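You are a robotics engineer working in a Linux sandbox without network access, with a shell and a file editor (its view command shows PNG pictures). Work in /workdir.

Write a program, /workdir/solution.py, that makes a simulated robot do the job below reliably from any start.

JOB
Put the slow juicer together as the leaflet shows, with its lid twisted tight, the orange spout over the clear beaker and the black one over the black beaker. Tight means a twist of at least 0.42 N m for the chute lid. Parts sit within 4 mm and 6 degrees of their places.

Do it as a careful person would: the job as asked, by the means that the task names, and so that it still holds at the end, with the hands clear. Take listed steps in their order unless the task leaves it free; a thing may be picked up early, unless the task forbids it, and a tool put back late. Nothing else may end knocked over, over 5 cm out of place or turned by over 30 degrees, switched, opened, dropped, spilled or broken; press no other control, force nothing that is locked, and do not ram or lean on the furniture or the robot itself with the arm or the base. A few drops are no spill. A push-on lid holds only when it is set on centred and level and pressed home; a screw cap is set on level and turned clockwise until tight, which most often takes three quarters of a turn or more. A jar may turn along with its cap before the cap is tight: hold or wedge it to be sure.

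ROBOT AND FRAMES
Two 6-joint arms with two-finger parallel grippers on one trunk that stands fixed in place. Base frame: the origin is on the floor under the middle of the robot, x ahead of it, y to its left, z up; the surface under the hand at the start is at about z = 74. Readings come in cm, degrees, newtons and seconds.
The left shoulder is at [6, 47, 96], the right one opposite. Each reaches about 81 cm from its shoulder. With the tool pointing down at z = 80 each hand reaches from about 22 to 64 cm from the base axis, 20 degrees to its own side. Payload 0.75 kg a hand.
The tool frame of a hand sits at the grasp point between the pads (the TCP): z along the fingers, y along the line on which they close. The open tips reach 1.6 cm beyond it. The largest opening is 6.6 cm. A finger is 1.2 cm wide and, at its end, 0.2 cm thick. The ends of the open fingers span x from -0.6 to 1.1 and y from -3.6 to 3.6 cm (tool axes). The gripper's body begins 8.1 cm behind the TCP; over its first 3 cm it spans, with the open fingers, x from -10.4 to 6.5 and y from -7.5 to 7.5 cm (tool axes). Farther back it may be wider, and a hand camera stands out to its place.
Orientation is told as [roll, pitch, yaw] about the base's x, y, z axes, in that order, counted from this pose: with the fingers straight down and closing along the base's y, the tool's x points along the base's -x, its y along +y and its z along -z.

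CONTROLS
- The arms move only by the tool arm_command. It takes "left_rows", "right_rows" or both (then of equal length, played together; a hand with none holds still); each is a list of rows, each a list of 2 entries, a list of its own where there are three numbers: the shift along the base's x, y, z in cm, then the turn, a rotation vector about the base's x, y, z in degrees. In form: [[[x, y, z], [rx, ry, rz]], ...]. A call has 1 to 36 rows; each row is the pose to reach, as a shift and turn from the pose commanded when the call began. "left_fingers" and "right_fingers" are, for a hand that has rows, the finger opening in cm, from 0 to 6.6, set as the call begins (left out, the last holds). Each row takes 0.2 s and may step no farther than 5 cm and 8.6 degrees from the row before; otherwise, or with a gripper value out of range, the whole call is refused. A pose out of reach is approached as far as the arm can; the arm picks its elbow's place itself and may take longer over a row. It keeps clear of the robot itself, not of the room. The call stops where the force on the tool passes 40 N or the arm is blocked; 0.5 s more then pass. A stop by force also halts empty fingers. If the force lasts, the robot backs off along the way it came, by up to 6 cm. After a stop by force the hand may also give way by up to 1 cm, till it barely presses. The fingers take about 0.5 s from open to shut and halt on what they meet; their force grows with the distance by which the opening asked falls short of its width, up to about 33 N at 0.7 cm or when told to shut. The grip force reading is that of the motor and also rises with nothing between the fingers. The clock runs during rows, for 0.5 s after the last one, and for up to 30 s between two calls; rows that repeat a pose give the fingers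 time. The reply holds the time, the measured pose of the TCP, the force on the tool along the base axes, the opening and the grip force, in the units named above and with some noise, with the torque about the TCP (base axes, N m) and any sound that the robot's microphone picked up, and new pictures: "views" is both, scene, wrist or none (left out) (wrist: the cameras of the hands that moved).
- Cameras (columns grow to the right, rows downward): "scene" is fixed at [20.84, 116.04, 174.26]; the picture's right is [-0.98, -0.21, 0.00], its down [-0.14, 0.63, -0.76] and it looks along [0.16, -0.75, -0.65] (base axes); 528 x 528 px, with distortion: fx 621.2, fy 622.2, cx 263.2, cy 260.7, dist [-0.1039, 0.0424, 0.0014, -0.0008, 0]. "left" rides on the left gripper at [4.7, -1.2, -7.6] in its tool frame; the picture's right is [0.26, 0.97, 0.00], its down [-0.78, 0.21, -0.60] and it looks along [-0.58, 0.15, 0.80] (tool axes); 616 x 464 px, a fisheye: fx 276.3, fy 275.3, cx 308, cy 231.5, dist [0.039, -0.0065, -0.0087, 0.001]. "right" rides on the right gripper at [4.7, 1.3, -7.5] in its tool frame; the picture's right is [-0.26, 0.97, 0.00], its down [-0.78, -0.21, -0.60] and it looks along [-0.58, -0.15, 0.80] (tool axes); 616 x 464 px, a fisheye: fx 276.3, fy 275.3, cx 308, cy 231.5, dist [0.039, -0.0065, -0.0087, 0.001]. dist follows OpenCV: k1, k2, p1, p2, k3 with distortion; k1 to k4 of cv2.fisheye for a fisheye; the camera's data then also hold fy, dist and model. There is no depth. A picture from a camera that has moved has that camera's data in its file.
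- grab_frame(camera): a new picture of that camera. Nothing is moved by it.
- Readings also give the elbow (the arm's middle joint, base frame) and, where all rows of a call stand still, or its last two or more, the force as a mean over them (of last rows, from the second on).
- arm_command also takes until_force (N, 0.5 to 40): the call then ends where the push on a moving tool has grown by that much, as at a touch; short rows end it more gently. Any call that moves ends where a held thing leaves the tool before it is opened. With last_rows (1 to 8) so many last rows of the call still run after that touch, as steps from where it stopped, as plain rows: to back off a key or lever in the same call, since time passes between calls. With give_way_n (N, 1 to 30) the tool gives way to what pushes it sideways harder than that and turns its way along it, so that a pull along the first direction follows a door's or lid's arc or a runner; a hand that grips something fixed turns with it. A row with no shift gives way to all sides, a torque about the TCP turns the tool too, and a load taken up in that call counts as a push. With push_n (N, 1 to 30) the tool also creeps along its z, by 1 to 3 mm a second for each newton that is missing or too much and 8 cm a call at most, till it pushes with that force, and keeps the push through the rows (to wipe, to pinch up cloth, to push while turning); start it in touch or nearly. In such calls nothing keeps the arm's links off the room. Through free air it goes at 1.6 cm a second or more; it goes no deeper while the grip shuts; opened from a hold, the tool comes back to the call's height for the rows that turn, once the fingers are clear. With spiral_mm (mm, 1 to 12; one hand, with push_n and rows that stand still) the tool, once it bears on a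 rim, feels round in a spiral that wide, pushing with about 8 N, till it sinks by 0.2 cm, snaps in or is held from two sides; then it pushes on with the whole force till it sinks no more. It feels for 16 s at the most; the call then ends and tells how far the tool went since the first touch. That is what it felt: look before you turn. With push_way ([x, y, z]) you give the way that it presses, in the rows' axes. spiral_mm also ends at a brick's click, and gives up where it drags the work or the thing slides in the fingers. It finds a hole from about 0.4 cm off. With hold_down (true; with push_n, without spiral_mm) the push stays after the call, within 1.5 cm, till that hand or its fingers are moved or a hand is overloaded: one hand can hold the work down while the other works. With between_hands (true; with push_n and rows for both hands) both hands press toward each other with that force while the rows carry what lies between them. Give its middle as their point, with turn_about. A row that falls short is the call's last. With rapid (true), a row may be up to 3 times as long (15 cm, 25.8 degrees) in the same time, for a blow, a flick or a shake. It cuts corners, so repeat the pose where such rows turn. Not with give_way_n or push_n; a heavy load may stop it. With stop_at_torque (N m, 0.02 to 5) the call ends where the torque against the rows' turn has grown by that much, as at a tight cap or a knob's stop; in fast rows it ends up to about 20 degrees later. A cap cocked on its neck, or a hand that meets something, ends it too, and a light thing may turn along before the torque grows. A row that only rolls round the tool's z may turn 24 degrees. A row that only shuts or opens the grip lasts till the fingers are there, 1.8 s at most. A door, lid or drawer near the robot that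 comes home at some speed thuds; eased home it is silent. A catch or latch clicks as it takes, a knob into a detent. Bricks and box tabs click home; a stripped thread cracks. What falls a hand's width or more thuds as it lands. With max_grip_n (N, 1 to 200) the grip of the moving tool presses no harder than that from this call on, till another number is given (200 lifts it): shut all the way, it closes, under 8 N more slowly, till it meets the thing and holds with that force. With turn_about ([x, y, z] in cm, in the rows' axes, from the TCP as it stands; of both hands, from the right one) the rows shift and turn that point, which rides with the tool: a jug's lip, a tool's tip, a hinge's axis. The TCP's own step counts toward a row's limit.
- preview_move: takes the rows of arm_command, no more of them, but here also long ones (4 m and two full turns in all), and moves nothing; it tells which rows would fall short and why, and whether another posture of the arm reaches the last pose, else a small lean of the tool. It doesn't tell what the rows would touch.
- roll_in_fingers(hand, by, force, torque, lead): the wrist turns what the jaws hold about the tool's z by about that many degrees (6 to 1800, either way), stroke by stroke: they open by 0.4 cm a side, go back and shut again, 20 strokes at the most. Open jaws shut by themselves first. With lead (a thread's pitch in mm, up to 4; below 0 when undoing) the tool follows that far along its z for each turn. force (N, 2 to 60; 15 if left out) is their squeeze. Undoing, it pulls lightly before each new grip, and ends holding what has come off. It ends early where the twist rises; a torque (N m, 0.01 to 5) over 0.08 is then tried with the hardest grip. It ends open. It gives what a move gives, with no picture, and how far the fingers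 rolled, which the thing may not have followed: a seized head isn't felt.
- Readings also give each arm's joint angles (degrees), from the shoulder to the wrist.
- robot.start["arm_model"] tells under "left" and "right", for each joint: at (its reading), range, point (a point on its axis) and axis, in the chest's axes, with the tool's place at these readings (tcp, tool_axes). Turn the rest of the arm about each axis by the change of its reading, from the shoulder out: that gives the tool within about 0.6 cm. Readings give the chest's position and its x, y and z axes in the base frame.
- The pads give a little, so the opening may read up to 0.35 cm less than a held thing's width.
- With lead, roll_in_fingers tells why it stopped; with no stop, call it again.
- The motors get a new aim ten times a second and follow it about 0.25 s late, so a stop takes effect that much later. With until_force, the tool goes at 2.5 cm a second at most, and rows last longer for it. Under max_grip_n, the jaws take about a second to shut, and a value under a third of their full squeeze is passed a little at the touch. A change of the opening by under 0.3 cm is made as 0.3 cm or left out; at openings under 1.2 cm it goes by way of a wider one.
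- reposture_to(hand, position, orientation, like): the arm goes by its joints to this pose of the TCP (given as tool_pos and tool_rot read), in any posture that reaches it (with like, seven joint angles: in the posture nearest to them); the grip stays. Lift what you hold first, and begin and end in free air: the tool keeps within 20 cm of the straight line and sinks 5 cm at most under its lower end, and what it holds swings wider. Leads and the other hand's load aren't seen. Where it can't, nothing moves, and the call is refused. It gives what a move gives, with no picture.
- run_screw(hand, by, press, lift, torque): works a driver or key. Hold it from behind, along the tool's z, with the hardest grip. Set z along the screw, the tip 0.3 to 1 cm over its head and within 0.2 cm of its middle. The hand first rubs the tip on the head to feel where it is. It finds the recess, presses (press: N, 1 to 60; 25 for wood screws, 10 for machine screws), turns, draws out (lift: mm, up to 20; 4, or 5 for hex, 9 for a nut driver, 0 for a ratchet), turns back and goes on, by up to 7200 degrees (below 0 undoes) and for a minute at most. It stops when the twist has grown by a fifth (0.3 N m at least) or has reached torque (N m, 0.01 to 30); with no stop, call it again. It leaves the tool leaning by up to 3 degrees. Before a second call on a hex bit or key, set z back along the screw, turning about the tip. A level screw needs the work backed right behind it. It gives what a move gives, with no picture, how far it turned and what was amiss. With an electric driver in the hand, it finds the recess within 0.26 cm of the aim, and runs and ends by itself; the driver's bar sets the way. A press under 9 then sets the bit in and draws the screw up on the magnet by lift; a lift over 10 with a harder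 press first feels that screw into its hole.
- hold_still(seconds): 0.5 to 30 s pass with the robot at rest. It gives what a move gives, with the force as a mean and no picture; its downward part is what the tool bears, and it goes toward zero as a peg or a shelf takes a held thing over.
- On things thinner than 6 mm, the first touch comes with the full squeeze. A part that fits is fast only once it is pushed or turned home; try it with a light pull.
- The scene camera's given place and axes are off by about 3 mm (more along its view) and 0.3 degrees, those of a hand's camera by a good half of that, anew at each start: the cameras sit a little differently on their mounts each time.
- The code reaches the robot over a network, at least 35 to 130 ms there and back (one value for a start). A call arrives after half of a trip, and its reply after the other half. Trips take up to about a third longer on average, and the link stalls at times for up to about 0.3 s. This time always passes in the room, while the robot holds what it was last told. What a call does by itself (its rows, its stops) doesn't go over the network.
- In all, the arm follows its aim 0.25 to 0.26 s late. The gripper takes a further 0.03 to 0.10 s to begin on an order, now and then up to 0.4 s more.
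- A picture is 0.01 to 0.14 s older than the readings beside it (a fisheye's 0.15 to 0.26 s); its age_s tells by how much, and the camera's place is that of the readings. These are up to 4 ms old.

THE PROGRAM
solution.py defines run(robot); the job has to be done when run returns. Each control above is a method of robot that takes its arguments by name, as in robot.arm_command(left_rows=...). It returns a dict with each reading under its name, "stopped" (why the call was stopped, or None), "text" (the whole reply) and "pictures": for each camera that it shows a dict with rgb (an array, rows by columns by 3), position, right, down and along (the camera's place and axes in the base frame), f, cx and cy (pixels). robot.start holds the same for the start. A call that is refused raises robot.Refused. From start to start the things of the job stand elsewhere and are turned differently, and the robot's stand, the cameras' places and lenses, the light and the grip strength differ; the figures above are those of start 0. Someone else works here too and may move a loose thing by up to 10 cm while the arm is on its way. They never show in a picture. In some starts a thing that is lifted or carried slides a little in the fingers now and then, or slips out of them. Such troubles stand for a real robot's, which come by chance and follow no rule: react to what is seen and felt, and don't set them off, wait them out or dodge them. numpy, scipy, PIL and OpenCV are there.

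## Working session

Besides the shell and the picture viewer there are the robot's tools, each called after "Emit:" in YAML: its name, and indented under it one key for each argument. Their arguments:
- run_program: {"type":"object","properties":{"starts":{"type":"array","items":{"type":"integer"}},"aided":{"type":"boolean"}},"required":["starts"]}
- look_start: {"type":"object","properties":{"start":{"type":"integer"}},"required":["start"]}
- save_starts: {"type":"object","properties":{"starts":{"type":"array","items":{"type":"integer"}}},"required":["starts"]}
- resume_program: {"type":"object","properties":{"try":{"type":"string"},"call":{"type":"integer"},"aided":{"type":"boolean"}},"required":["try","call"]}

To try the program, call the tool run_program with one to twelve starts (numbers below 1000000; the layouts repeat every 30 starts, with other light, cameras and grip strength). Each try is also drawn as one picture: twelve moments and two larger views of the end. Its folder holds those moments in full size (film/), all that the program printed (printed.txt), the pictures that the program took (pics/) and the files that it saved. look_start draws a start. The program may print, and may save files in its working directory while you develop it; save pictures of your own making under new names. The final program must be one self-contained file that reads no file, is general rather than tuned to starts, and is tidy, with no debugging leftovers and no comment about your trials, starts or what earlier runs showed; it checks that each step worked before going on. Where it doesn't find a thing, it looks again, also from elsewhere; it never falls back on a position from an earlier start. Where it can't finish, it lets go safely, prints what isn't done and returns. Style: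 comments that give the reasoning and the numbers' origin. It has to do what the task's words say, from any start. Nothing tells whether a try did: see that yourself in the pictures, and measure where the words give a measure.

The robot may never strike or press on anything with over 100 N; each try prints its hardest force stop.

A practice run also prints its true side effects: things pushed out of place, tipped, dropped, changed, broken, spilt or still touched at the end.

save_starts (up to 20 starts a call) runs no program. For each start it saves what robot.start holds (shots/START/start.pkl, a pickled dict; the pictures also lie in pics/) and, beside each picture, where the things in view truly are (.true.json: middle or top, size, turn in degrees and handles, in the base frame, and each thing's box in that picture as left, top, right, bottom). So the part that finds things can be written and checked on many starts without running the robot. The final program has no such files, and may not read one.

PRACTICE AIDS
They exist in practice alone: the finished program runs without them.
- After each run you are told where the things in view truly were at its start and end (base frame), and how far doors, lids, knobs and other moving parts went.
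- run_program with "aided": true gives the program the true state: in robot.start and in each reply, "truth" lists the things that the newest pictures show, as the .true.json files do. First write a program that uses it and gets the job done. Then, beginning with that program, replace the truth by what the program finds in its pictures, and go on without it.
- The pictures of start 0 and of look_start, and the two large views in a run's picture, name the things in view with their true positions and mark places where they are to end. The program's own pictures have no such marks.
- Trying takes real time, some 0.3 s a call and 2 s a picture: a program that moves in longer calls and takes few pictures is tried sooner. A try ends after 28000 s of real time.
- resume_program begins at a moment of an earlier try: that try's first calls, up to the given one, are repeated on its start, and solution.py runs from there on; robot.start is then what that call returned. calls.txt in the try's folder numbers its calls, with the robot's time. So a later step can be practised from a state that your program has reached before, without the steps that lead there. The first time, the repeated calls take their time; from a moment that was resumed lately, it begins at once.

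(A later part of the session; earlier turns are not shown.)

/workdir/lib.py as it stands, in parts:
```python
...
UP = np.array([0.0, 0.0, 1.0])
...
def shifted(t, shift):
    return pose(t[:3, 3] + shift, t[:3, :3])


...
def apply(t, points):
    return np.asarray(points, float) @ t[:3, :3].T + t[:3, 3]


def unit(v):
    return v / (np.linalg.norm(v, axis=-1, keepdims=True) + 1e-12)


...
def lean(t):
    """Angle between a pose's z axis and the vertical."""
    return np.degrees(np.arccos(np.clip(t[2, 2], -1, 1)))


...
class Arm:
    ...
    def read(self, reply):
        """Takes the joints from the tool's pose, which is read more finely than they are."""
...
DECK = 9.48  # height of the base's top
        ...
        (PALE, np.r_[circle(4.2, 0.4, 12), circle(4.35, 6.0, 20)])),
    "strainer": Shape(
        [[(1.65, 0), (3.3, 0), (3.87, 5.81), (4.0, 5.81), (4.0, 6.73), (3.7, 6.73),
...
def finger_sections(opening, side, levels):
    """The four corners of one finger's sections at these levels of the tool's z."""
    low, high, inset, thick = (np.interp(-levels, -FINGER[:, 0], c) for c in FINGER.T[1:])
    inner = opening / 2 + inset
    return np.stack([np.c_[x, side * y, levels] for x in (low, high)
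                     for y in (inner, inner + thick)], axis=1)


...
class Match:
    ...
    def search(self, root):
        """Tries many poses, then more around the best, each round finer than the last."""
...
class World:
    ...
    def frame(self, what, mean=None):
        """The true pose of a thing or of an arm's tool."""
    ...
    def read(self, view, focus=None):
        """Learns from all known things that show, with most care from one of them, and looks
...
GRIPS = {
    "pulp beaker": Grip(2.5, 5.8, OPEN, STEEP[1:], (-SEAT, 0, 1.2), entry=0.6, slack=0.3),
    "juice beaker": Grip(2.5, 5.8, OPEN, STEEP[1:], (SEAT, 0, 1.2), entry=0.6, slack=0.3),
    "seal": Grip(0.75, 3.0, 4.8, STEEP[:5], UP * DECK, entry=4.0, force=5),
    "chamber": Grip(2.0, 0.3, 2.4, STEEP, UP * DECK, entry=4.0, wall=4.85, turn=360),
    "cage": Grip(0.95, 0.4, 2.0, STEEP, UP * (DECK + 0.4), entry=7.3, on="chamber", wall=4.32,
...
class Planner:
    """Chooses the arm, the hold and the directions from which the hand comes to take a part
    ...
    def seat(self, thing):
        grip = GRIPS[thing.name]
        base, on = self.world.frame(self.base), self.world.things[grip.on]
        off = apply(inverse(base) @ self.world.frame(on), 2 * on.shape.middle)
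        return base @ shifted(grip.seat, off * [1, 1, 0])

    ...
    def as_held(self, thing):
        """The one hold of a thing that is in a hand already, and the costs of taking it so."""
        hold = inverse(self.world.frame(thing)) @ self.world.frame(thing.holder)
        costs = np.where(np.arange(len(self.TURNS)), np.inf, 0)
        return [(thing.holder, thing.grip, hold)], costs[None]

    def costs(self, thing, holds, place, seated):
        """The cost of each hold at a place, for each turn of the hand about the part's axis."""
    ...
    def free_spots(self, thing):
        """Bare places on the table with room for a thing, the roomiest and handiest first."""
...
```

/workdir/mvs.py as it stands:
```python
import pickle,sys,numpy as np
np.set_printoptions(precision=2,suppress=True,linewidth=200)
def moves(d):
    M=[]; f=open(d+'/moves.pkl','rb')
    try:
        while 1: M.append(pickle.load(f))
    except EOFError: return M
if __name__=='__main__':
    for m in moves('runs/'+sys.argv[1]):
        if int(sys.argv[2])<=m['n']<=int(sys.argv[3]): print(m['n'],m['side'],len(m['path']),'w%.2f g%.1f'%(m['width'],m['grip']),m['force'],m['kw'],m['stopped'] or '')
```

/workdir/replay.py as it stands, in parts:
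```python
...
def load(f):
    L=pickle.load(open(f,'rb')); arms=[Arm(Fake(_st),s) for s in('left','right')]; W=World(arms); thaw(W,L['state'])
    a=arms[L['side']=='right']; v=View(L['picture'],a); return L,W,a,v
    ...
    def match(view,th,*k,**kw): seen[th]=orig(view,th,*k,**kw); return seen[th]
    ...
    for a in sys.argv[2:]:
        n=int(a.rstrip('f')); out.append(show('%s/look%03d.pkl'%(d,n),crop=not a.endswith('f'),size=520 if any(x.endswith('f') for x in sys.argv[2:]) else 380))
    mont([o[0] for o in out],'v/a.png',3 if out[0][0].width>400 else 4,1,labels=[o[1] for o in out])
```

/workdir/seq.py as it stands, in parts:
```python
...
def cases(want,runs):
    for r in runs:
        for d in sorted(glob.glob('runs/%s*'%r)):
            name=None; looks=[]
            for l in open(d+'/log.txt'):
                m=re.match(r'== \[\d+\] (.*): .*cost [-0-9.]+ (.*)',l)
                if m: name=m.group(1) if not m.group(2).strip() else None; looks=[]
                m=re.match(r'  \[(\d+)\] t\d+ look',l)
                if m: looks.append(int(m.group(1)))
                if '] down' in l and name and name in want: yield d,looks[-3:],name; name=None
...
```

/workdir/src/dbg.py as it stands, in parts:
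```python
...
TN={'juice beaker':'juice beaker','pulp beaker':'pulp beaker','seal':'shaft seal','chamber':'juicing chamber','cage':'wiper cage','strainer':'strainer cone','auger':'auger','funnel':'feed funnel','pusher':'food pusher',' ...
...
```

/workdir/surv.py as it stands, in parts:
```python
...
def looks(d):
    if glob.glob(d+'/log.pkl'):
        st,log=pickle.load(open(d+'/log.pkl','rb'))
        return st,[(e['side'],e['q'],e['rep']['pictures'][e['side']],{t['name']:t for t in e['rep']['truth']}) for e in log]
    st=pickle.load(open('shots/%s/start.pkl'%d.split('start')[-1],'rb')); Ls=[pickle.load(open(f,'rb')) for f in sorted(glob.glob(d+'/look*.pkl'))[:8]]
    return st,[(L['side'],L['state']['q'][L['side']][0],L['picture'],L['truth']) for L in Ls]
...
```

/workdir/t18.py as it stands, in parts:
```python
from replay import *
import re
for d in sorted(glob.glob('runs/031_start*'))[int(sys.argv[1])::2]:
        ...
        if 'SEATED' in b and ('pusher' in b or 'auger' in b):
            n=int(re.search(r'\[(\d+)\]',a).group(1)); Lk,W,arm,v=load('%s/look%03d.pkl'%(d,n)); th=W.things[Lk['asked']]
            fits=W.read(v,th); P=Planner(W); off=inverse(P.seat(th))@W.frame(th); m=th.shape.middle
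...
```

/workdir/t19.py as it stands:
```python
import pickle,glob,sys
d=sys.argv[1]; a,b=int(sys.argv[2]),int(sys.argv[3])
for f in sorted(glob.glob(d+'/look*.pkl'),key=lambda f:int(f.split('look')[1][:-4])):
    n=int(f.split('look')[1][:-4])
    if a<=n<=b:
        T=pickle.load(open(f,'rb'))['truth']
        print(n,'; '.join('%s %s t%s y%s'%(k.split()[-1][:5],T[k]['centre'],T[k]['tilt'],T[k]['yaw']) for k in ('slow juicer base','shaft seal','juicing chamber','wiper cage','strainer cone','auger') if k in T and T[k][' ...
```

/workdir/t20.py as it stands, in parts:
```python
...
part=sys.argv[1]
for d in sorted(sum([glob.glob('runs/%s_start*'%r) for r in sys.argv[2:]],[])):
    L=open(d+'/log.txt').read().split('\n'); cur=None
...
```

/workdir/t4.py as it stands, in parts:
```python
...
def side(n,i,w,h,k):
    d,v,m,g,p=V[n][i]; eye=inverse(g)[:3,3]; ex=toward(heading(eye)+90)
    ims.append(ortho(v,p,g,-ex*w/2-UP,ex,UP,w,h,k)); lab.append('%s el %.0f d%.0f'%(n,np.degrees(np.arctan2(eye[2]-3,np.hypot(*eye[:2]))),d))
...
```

```bash
cd /workdir; python t19.py runs/031_start90 299 460 | cut -c1-250 | sed 's/base[^;]*;//' | awk 'NR%2==1'; echo;  python t19.py runs/023_start60 225 460 | cut -c1-250| sed 's/base[^;]*;//' | awk 'NR%3==1'; echo; python t19.py runs/023_start69 225 460 | cut -c1-250| sed 's/base[^;]*;//' | awk 'NR%3==1'; cat fin.py
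```

```text
299 seal [47.9, -2.0, 84.1] t3 y-159.0; chamb [48.1, -2.0, 87.2] t0 y-87.0; cage [48.2, -1.9, 87.1] t0 y17.0; cone [48.3, -2.0, 87.9] t0 y-121.0; auger [48.1, -2.0, 88.7] t0 y151.0
306  seal [47.9, -2.0, 84.1] t3 y-159.0; chamb [48.1, -2.0, 87.2] t0 y-87.0; cage [48.2, -1.9, 87.1] t0 y17.0; cone [48.3, -2.0, 87.9] t0 y-121.0; auger [48.1, -2.0, 88.7] t0 y151.0
322  seal [48.0, -2.0, 84.0] t0 y-159.0; chamb [48.0, -2.1, 87.2] t0 y-88.0; cage [48.1, -2.1, 87.1] t0 y15.0; cone [48.0, -2.0, 87.3] t0 y-121.0; auger [47.9, -2.0, 88.3] t0 y150.0
346  seal [48.0, -2.1, 84.0] t0 y-159.0; chamb [47.9, -2.1, 87.2] t0 y-93.0; cage [48.0, -2.1, 87.1] t0 y10.0; cone [47.9, -2.1, 87.3] t0 y-127.0; auger [47.9, -2.1, 88.3] t0 y151.0
368  seal [48.0, -2.1, 84.0] t0 y-159.0; chamb [48.1, -2.0, 87.2] t0 y-92.0; cage [48.1, -2.0, 87.1] t0 y11.0; cone [48.1, -2.1, 87.3] t0 y-125.0; auger [47.9, -2.1, 88.3] t0 y151.0
377  seal [48.0, -2.1, 84.0] t0 y-159.0; chamb [48.1, -2.0, 87.2] t0 y-92.0; cage [48.1, -2.0, 87.1] t0 y11.0; cone [48.1, -2.1, 87.3] t0 y-125.0; auger [47.9, -2.1, 88.3] t0 y151.0
383  seal [48.0, -2.1, 84.0] t0 y-159.0; chamb [48.1, -2.0, 87.2] t0 y-92.0; cage [48.1, -2.0, 87.1] t0 y11.0; cone [48.1, -2.1, 87.3] t0 y-125.0; auger [47.9, -2.1, 88.3] t0 y151.0
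400  seal [48.0, -2.1, 84.0] t0 y-159.0; chamb [48.1, -2.0, 87.2] t0 y-92.0; cage [48.1, -2.0, 87.1] t0 y11.0; cone [48.1, -2.1, 87.3] t0 y-125.0; auger [47.9, -2.1, 88.3] t0 y151.0
408  seal [48.0, -2.1, 84.0] t0 y-159.0; chamb [48.1, -2.0, 87.2] t0 y-92.0; cage [48.1, -2.0, 87.1] t0 y11.0; cone [48.1, -2.1, 87.3] t0 y-125.0; auger [47.9, -2.1, 88.3] t0 y151.0
414  seal [48.0, -2.1, 84.0] t0 y-159.0; chamb [48.1, -2.0, 87.2] t0 y-92.0; cage [48.1, -2.0, 87.1] t0 y11.0; cone [48.1, -2.1, 87.3] t0 y-125.0; auger [47.9, -2.1, 88.3] t0 y151.0

227  seal [48.1, -2.0, 84.0] t0 y-160.0; chamb [48.2, -2.1, 87.2] t0 y-90.0; cage [48.2, -2.2, 87.1] t0 y13.0
238  seal [48.1, -2.0, 84.0] t0 y-160.0; chamb [48.2, -2.1, 87.2] t0 y-90.0; cage [48.2, -2.2, 87.1] t0 y13.0; cone [48.0, -2.0, 96.3] t0 y-116.0
263  seal [48.0, -2.1, 84.1] t4 y-160.0; chamb [48.2, -2.1, 87.2] t0 y-90.0; cage [48.2, -2.0, 87.1] t0 y14.0; cone [48.3, -1.9, 87.9] t1 y-114.0
274  seal [48.0, -2.1, 84.1] t4 y-160.0; chamb [48.2, -2.1, 87.2] t0 y-90.0; cage [48.2, -2.0, 87.1] t0 y14.0; cone [48.3, -1.9, 87.9] t1 y-114.0; auger [48.2, -2.1, 96.4] t1 y150.0
307 seal [48.0, -2.0, 84.0] t0 y-159.0; chamb [48.2, -2.0, 87.2] t0 y-90.0; cage [48.1, -2.1, 87.1] t0 y13.0; cone [48.1, -2.1, 87.3] t0 y-115.0; auger [48.0, -2.0, 88.3] t0 y151.0
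319  seal [48.0, -2.0, 84.0] t0 y-159.0; chamb [48.2, -2.0, 87.2] t0 y-90.0; cage [48.1, -2.1, 87.1] t0 y13.0; cone [48.1, -2.1, 87.3] t0 y-115.0; auger [48.0, -2.0, 88.3] t0 y151.0
337  seal [48.0, -2.1, 84.0] t0 y-159.0; chamb [48.0, -2.2, 87.2] t0 y-89.0; cage [48.0, -2.2, 87.1] t0 y14.0; cone [48.0, -2.2, 87.3] t0 y-115.0; auger [48.0, -2.1, 88.3] t0 y151.0
380  seal [48.0, -2.1, 84.0] t0 y-159.0; chamb [47.9, -2.1, 87.2] t0 y-92.0; cage [47.9, -2.1, 87.1] t0 y10.0; cone [47.9, -2.1, 87.3] t0 y-118.0; auger [48.0, -2.1, 88.3] t0 y151.0
393  seal [48.0, -2.1, 84.0] t0 y-159.0; chamb [47.9, -2.1, 87.2] t0 y-92.0; cage [47.9, -2.1, 87.1] t0 y10.0; cone [47.9, -2.1, 87.3] t0 y-118.0; auger [48.0, -2.1, 88.3] t0 y151.0
411  seal [48.0, -2.1, 84.0] t0 y-159.0; chamb [48.0, -2.2, 87.2] t0 y-92.0; cage [48.0, -2.2, 87.1] t0 y11.0; cone [48.0, -2.2, 87.3] t0 y-117.0; auger [48.0, -2.1, 88.3] t0 y151.0
423  seal [48.0, -2.1, 84.0] t0 y-159.0; chamb [48.0, -2.2, 87.2] t0 y-92.0; cage [48.0, -2.2, 87.1] t0 y11.0; cone [48.0, -2.2, 87.3] t0 y-117.0; auger [48.0, -2.1, 88.3] t0 y151.0

246  seal [43.0, -2.0, 84.0] t1 y-106.0; chamb [43.2, -2.0, 87.2] t0 y-90.0; cage [43.2, -1.9, 87.1] t0 y-25.0; cone [43.4, -1.7, 87.9] t1 y-93.0
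257 seal [43.0, -2.0, 84.0] t1 y-106.0; chamb [43.2, -2.0, 87.2] t0 y-90.0; cage [43.2, -1.9, 87.1] t0 y-25.0; cone [43.4, -1.7, 87.9] t1 y-93.0; auger [30.4, -46.1, 80.8] t0 y56.0
289  seal [43.0, -2.1, 84.1] t3 y-107.0; chamb [43.2, -2.0, 87.2] t0 y-90.0; cage [43.2, -1.9, 87.1] t0 y-25.0; cone [43.3, -1.7, 87.9] t0 y-94.0; auger [43.0, -2.0, 88.7] t0 y-35.0
301 seal [43.0, -2.1, 84.1] t3 y-107.0; chamb [43.2, -2.0, 87.2] t0 y-90.0; cage [43.2, -1.9, 87.1] t0 y-25.0; cone [43.3, -1.7, 87.9] t0 y-94.0; auger [43.0, -2.0, 88.7] t0 y-35.0
322  seal [43.0, -2.1, 84.1] t4 y-107.0; chamb [43.0, -2.0, 87.3] t0 y-91.0; cage [43.1, -1.9, 87.1] t0 y-26.0; cone [43.3, -1.8, 87.9] t0 y-94.0; auger [43.0, -2.0, 88.7] t0 y-34.0
350  seal [43.0, -2.0, 84.0] t0 y-108.0; chamb [43.0, -1.9, 87.2] t0 y-93.0; cage [43.0, -2.0, 87.1] t0 y-27.0; cone [43.0, -2.0, 87.3] t0 y-100.0; auger [43.0, -2.0, 88.3] t0 y-39.0
376  seal [43.0, -1.9, 84.0] t0 y-108.0; chamb [43.0, -1.8, 87.2] t0 y-92.0; cage [43.0, -1.9, 87.1] t0 y-26.0; cone [43.0, -2.0, 87.3] t0 y-98.0; auger [43.0, -2.0, 88.3] t0 y-38.0
387  seal [43.0, -1.9, 84.0] t0 y-108.0; chamb [43.0, -1.8, 87.2] t0 y-92.0; cage [43.0, -1.9, 87.1] t0 y-26.0; cone [43.0, -2.0, 87.3] t0 y-98.0; auger [43.0, -2.0, 88.3] t0 y-38.0
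406  seal [43.0, -1.9, 84.0] t0 y-108.0; chamb [43.0, -1.9, 87.2] t0 y-91.0; cage [43.0, -2.0, 87.1] t0 y-25.0; cone [43.1, -2.1, 87.3] t0 y-98.0; auger [43.0, -2.0, 88.3] t0 y-38.0
417  seal [43.0, -1.9, 84.0] t0 y-108.0; chamb [43.0, -1.9, 87.2] t0 y-91.0; cage [43.0, -2.0, 87.1] t0 y-25.0; cone [43.1, -2.1, 87.3] t0 y-98.0; auger [43.0, -2.0, 88.3] t0 y-38.0
import glob,re,sys,pickle,numpy as np
S={}
for d in sum((sorted(glob.glob('runs/%s_*'%r)) for r in sys.argv[1:]),[]):
    T={}
    for f in sorted(glob.glob(d+'/look*.pkl')): T.update(pickle.load(open(f,'rb'))['truth'])
    b=T.get('slow juicer base'); 
    if not b or 'Stopped' in open(d+'/log.txt').read(): continue
    for n,t in T.items():
        if 'post' in n or 'leaflet' in n or 'base' in n: continue
        c=np.array(t['centre'])-b['centre']
        if 'beaker' in n: c[1]=abs(c[1])-9.15
        S.setdefault(n,[]).append((np.hypot(*c[:2]),t['centre'][2],t['tilt'],t['yaw']-b['yaw'],d[5:]))
for n,v in S.items():
    a=np.array([x[:4] for x in v]); print('%-16s n%d xy mean %.2f max %.2f (%s) z %.1f..%.1f tilt max %d'%(n,len(a),a[:,0].mean(),a[:,0].max(),v[a[:,0].argmax()][4],a[:,1].min(),a[:,1].max(),a[:,2].max()),'xy>.3: %d'%(a[:,0]>.3).sum())
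    if n=='auger': print(sorted(((a[:,3]+30)%60-30).astype(int).tolist()))
    if 'chamber' in n: print(sorted(a[:,3].astype(int).tolist()))
```

```bash
cd /workdir; export OMP_NUM_THREADS=1; cat > t21.py <<'EOF'
from replay import *
import re
from mvs import moves
part=sys.argv[1]; TN={'cage':'wiper cage','strainer':'strainer cone'}[part]
rows=[]
for d in sorted(sum([glob.glob('runs/%s_start*'%r) for r in sys.argv[2:]],[])):
    L=open(d+'/log.txt').read().split('\n'); cur=None; looks=[]
    for i,l in enumerate(L):
        if l.startswith('== ['): cur=l.split(']')[1].split(':')[0].strip(); head=l; looks=[]
        m=re.match(r'  \[(\d+)\] t\d+ look',l)
        if m: looks.append(int(m.group(1)))
        if ' down ' in l and cur==part: n_down=int(re.search(r'\[(\d+)\]',l).group(1)); before=looks[-1]; last=l.split(' F ')[0].split()[-1]
        if 'SEATED '+part in l:
            after=[k for k in looks if k>n_down][0]
            if not os.path.exists('%s/look%03d.pkl'%(d,before)): continue
            Lk,W,a,v=load('%s/look%03d.pkl'%(d,before)); th=W.things[part]; W.read(v,th)
            T0=Lk['truth']; T1=pickle.load(open('%s/look%03d.pkl'%(d,after),'rb'))['truth']
            if not all(k in T0 and k in T1 for k in (TN,'juicing chamber')): continue
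            err=apply(W.frame(th),th.shape.middle)-apply(W.frame(W.things['base']),UP*6.75)
            b=np.array((T0.get('slow juicer base') or T1.get('slow juicer base') or {'centre':[np.nan]*3})['centre'])
            err=err-(np.array(T0[TN]['centre'])-b)
            a.q=[m for m in moves(d) if m['n']==n_down][0]['q']
            tool=W.frame(a); P=W.frame(th); B=W.frame(W.things['base'])
            u=unit((tool[:3,3]-P[:3,3]-(tool[:3,3]-P[:3,3])@unit(tool[:3,2]*[1,1,0])*unit(tool[:3,2]*[1,1,0]))*[1,1,0]); f=unit(tool[:3,2]*[1,1,0])
            uv=lambda x:np.array([x@u,x@f])
            tip=min(apply(tool,finger_sections(a.width,s,np.array([1.7]))[0])[:,2].min() for s in(-1,1))-B[2,3]-DECK
            rel=uv(P[:3,3]-B[:3,3]-err); land=uv(np.array(T1[TN]['centre'])-b); ch=uv(np.array(T1['juicing chamber']['centre'])-T0['juicing chamber']['centre'])
            rows.append(np.r_[rel,land,ch,tip,T1[TN]['centre'][2]])
            print(d[5:].replace('_start',':'),a.side[0],'tilt%d'%round(180-lean(tool)),'foot',np.round(rel,2),'lean',np.round(uv(P[:3,2])*57.3,1),'land',np.round(land,2),'cham moved',np.round(ch,2),'tip %.2f'%tip,'h',last.split('(')[0],T1[TN]['centre'][2])
R=np.array(rows); print('mean',np.nanmean(R,0).round(2),'sd',np.nanstd(R,0).round(2))
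EOF
sed -i 's/^import re/import re,os/' t21.py; python t21.py strainer 023 027 031 033 > /tmp/a0 & python t21.py cage 023 027 031 033 > /tmp/a1; wait; cat /tmp/a0; awk '{for(i=1;i<=NF;i++) if($i=="tip") printf "%s:%s ", $1, $(i+1)}' /tmp/a1; tail -1 /tmp/a1; grep ":120" /tmp/a1
```

```text
023:48 l tilt32 foot [-0.16  0.01] lean [-0.00 -1.40] land [ 0.22 -0.03] cham moved [0.00 0.00] tip 7.40 h 1.2 87.3
023:60 r tilt33 foot [0.09 0.16] lean [-0.50 -1.80] land [-0.08  0.31] cham moved [0.00 0.00] tip 7.56 h 1.3 87.9
023:68 r tilt46 foot [-0.29  0.19] lean [-0.30 -0.00] land [ 0.07 -0.08] cham moved [ 0.14 -0.01] tip 7.30 h 1.2 87.3
023:69 r tilt21 foot [0.13 0.04] lean [-0.40 -1.50] land [0.22 0.45] cham moved [ 0.13 -0.04] tip 7.26 h 1.4 87.9
023:70 r tilt41 foot [ 0.05 -0.00] lean [ 0.10 -1.90] land [ 0.10 -0.02] cham moved [0.11 0.08] tip 7.26 h 1.4 87.3
023:71 r tilt46 foot [-0.06  0.34] lean [ 0.20 -0.90] land [ 0.15 -0.13] cham moved [ 0.29 -0.11] tip 7.04 h 1.0 87.3
023:72 r tilt19 foot [-0.15 -0.36] lean [-0.40  1.20] land [0.07 0.07] cham moved [0.22 0.06] tip 7.04 h 1.0 87.3
023:73 r tilt38 foot [-0.13  0.23] lean [-0.20  0.50] land [ 0.10 -0.17] cham moved [0.22 0.02] tip 7.61 h 1.4 87.3
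023:74 r tilt31 foot [-0.03  0.07] lean [-0.10 -1.80] land [ 0.14 -0.01] cham moved [ 0.06 -0.08] tip 7.25 h 1.2 87.3
023:75 r tilt37 foot [-0.33 -0.10] lean [-0.20  1.20] land [ 0.14 -0.03] cham moved [0.22 0.02] tip 7.04 h 0.9 87.3
023:76 r tilt51 foot [0.03 0.25] lean [-0.20  0.50] land [ 0.09 -0.05] cham moved [ 0.18 -0.09] tip 7.17 h 1.1 87.3
023:77 r tilt19 foot [0.08 0.03] lean [-0.30  0.60] land [0.08 0.06] cham moved [0.08 0.06] tip 6.74 h 1.1 87.3
027:78 l tilt29 foot [-0.03 -0.18] lean [0.60 1.40] land [0.16 0.16] cham moved [ 0.13 -0.06] tip 7.01 h 0.9 87.3
027:80 l tilt21 foot [-0.09  0.09] lean [0.60 0.00] land [0.21 0.06] cham moved [ 0.28 -0.01] tip 7.00 h 1.1 87.3
027:81 r tilt47 foot [-0.26  0.10] lean [-0.60 -0.80] land [ 0.13 -0.05] cham moved [ 0.36 -0.06] tip 7.05 h 0.8 87.3
027:82 r tilt40 foot [0.13 0.14] lean [ 0.40 -0.40] land [ 0.14 -0.02] cham moved [0.00 0.00] tip 7.17 h 1.0 87.3
027:83 r tilt37 foot [-0.15  0.21] lean [0.20 0.40] land [ 0.19 -0.12] cham moved [0.00 0.00] tip 7.28 h 1.2 87.3
027:84 r tilt29 foot [0.04 0.03] lean [-0.20 -0.60] land [-0.07 -0.19] cham moved [0.00 0.00] tip 7.68 h 1.2 87.3
027:85 r tilt54 foot [-0.04  0.06] lean [0.00 0.70] land [ 0.22 -0.01] cham moved [ 0.17 -0.10] tip 7.19 h 1.0 87.3
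027:86 r tilt43 foot [ 0.14 -0.06] lean [-0.30  0.70] land [0.13 0.06] cham moved [0.35 0.09] tip 6.90 h 0.9 87.3
027:87 r tilt39 foot [0.00 0.21] lean [-0.60 -0.40] land [ 0.13 -0.15] cham moved [0.00 0.00] tip 7.26 h 1.1 87.3
027:88 r tilt30 foot [ 0.02 -0.02] lean [0.20 0.20] land [0.17 0.10] cham moved [0.04 0.14] tip 6.90 h 1.0 87.3
027:89 r tilt27 foot [ 0.09 -0.03] lean [-0.90  0.80] land [0.05 0.09] cham moved [0.00 0.00] tip 7.31 h 1.1 87.3
031:100 r tilt38 foot [-0.04  0.07] lean [-0.30  0.10] land [ 0.08 -0.11] cham moved [ 0.30 -0.04] tip 7.43 h 1.3 87.3
031:109 r tilt30 foot [-0.04  0.07] lean [ 0.40 -0.10] land [0.00 0.00] cham moved [0.30 0.10] tip 7.42 h 1.3 87.3
031:90 r tilt27 foot [-0.03  0.12] lean [-0.40 -0.40] land [0.01 0.36] cham moved [0.31 0.07] tip 7.37 h 1.2 88.0
031:91 r tilt53 foot [0.02 0.12] lean [-0.30  0.00] land [ 0.07 -0.07] cham moved [0.07 0.07] tip 7.15 h 0.9 87.3
031:92 l tilt20 foot [-0.03  0.02] lean [0.70 0.50] land [0.21 0.08] cham moved [ 0.00 -0.14] tip 7.18 h 1.1 87.3
031:93 r tilt33 foot [-0.01  0.10] lean [ 0.60 -2.80] land [ 0.09 -0.03] cham moved [ 0.37 -0.14] tip 7.11 h 1.1 87.3
031:94 r tilt20 foot [-0.06 -0.02] lean [-0.50 -0.20] land [0.00 0.00] cham moved [ 0.08 -0.06] tip 7.21 h 1.1 87.3
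031:95 r tilt45 foot [-0.07  0.07] lean [0.40 0.40] land [ 0.21 -0.09] cham moved [0.08 0.06] tip 7.03 h 1.0 87.3
031:96 r tilt49 foot [0.07 0.18] lean [-0.10  0.10] land [ 0.17 -0.10] cham moved [ 0.09 -0.05] tip 7.24 h 1.1 87.3
031:97 r tilt46 foot [-0.20 -0.10] lean [0.80 0.20] land [ 0.12 -0.08] cham moved [ 0.31 -0.04] tip 7.00 h 0.8 87.3
031:98 r tilt45 foot [ 0.04 -0.00] lean [0.20 0.10] land [ 0.08 -0.06] cham moved [0.00 0.00] tip 7.22 h 1.3 87.3
031:99 r tilt20 foot [ 0.05 -0.05] lean [-0.30 -0.70] land [ 0.05 -0.09] cham moved [0.00 0.00] tip 7.13 h 1.2 87.3
033:114 r tilt30 foot [-0.08 -0.06] lean [-0.50  0.60] land [ 0.19 -0.06] cham moved [0.25 0.14] tip 6.93 h 0.8 87.3
033:115 r tilt52 foot [-0.11  0.22] lean [-0.20 -0.10] land [ 0.16 -0.13] cham moved [ 0.08 -0.06] tip 7.55 h 1.3 87.3
033:116 r tilt44 foot [-0.01  0.12] lean [-0.10  0.00] land [ 0.19 -0.06] cham moved [ 0.19 -0.06] tip 7.26 h 1.2 87.3
033:117 r tilt40 foot [-0.22  0.25] lean [ 0.10 -1.20] land [-0.10  0.43] cham moved [0.00 0.00] tip 7.61 h 1.5 87.9
033:118 r tilt32 foot [-0.06  0.09] lean [-0.60 -1.60] land [ 0.11 -0.17] cham moved [0.00 0.00] tip 7.53 h 1.4 87.3
033:119 r tilt31 foot [-0.02  0.05] lean [ 0.30 -1.20] land [ 0.22 -0.02] cham moved [ 0.09 -0.05] tip 6.98 h 0.9 87.3
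033:120 r tilt30 foot [0.18 0.31] lean [-0.30  0.50] land [ 0.39 -0.47] cham moved [0.40 0.12] tip 7.49 h 1.4 88.3
033:121 l tilt18 foot [-0.09 -0.01] lean [0.30 1.00] land [ 0.21 -0.07] cham moved [ 0.28 -0.29] tip 7.29 h 1.2 87.3
033:122 l tilt20 foot [ 0.18 -0.10] lean [-0.90  1.10] land [0.14 0.02] cham moved [0.04 0.22] tip 7.37 h 1.0 87.3
033:123 r tilt33 foot [-0.02  0.11] lean [ 0.60 -1.90] land [ 0.09 -0.03] cham moved [ 0.09 -0.03] tip 7.40 h 1.4 87.3
033:125 r tilt45 foot [0.07 0.03] lean [ 0.00 -1.20] land [ 0.08 -0.06] cham moved [0.00 0.00] tip 7.57 h 1.2 87.3
mean [-0.03  0.06  0.12 -0.01  0.14 -0.01  7.24 87.38] sd [0.12 0.13 0.09 0.16 0.13 0.09 0.22 0.22]
023:48:7.60 023:60:7.48 023:68:7.32 023:69:7.86 023:70:7.68 023:71:7.16 023:72:7.24 023:73:7.63 023:74:7.25 023:75:7.20 023:76:7.53 023:77:7.63 027:78:7.66 027:80:7.46 027:81:7.67 027:82:7.60 027:83:7.11 027:84:7.69 027:85:7.21 027:86:7.48 027:87:7.30 027:88:7.43 027:89:7.51 031:100:7.59 031:109:7.63 031:90:7.51 031:91:7.46 031:92:7.67 031:93:7.46 031:94:7.82 031:95:7.33 031:96:7.69 031:97:6.98 031:98:7.21 031:99:7.48 033:114:7.66 033:115:7.39 033:116:7.32 033:117:7.61 033:118:7.41 033:119:7.47 033:120:7.28 033:121:7.55 033:122:7.33 033:123:7.50 033:125:7.31 mean [ 0.01 -0.00  0.11 -0.05  0.08 -0.05  7.46 87.12] sd [0.18 0.15 0.15 0.16 0.18 0.13 0.19 0.15]
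033:120 r tilt23 foot [-0.11  0.02] lean [ 0.80 -1.40] land [ 0.78 -0.74] cham moved [ 0.89 -0.46] tip 7.28 h 1.8 88.1
```

```bash
cd /workdir; export OMP_NUM_THREADS=1; cat > t22.py <<'EOF'
from replay import *
import itertools
Lk,W,a,v=load('runs/033_start124/look117.pkl'); th=W.things['seal']; W.read(v,th); P=Planner(W); th.grip=GRIPS['seal']
holds,_=P.as_held(th); hold=holds[0][2]
print('hold tilt',180-lean(hold),'tips',[apply(hold,finger_sections(a.width,s,np.array([1.7]))[0])[:,2].round(2) for s in(-1,1)])
print('seat',P.costs(th,holds,P.seat(th),True).min())
for spot in itertools.islice(P.free_spots(th),5):
    print(spot[:2,3],[P.costs(th,holds,shifted(spot,r*UP),False).min().round(1) for r in (0,0.5,1,2)])
EOF
python t22.py; cat > t23.py <<'EOF'
import glob,re,sys
for d in sorted(sum([glob.glob('runs/%s_start*'%r) for r in sys.argv[1:]],[])):
    cur=None
    for l in open(d+'/log.txt'):
        if l.startswith('== ['): cur=l.split(']')[1].split(':')[0].strip()
        if cur=='seal' and ' down ' in l:
            st=re.findall(r'(-?[\d.]+)\(-?\d+,-?\d+,(-?\d+)\|(-?\d+)\)',l)
            x=[s for s in st[:-1] if int(s[1])<=-5 and float(s[0])>0.3]
            if x: print(d[5:],x,'end',st[-1])
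EOF
python t23.py 016 017 023 027 031 033
```

```text
hold tilt 55.06933207708829 tips [array([0.91, 0.92, 0.17, 0.18]), array([ 0.67,  0.65, -0.07, -0.08])]
seat inf
[29.80 -5.20] [np.float64(inf), np.float64(inf), np.float64(inf), np.float64(inf)]
[35.80 -3.40] [np.float64(inf), np.float64(inf), np.float64(inf), np.float64(inf)]
[26.20  0.20] [np.float64(inf), np.float64(inf), np.float64(inf), np.float64(inf)]
[30.40 18.80] [np.float64(inf), np.float64(5.5), np.float64(4.4), np.float64(4.3)]
[35.80 -9.40] [np.float64(inf), np.float64(inf), np.float64(inf), np.float64(10.2)]
016_start49 [('3.5', '-5', '5')] end ('-0.1', '-8', '18')
016_start56 [('3.4', '-5', '8')] end ('-0.2', '-7', '17')
016_start57 [('2.9', '-5', '4')] end ('-0.1', '-7', '12')
017_start54 [('2.6', '-5', '8')] end ('-0.1', '-8', '17')
017_start63 [('3.6', '-8', '3')] end ('3.3', '-11', '10')
023_start77 [('3.5', '-6', '4')] end ('-0.2', '-7', '10')
027_start87 [('1.8', '-5', '7')] end ('1.5', '-8', '8')
027_start87 [('2.8', '-6', '-4')] end ('-0.2', '-7', '12')
031_start98 [('2.3', '-5', '5')] end ('-0.2', '-7', '15')
033_start117 [('2.3', '-5', '8')] end ('-0.1', '-8', '12')
033_start122 [('3.5', '-7', '4')] end ('2.9', '-7', '10')
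033_start122 [('0.7', '-5', '5')] end ('-0.1', '-8', '12')
033_start124 [('3.5', '-7', '4'), ('2.9', '-6', '3')] end ('2.8', '-10', '8')
```

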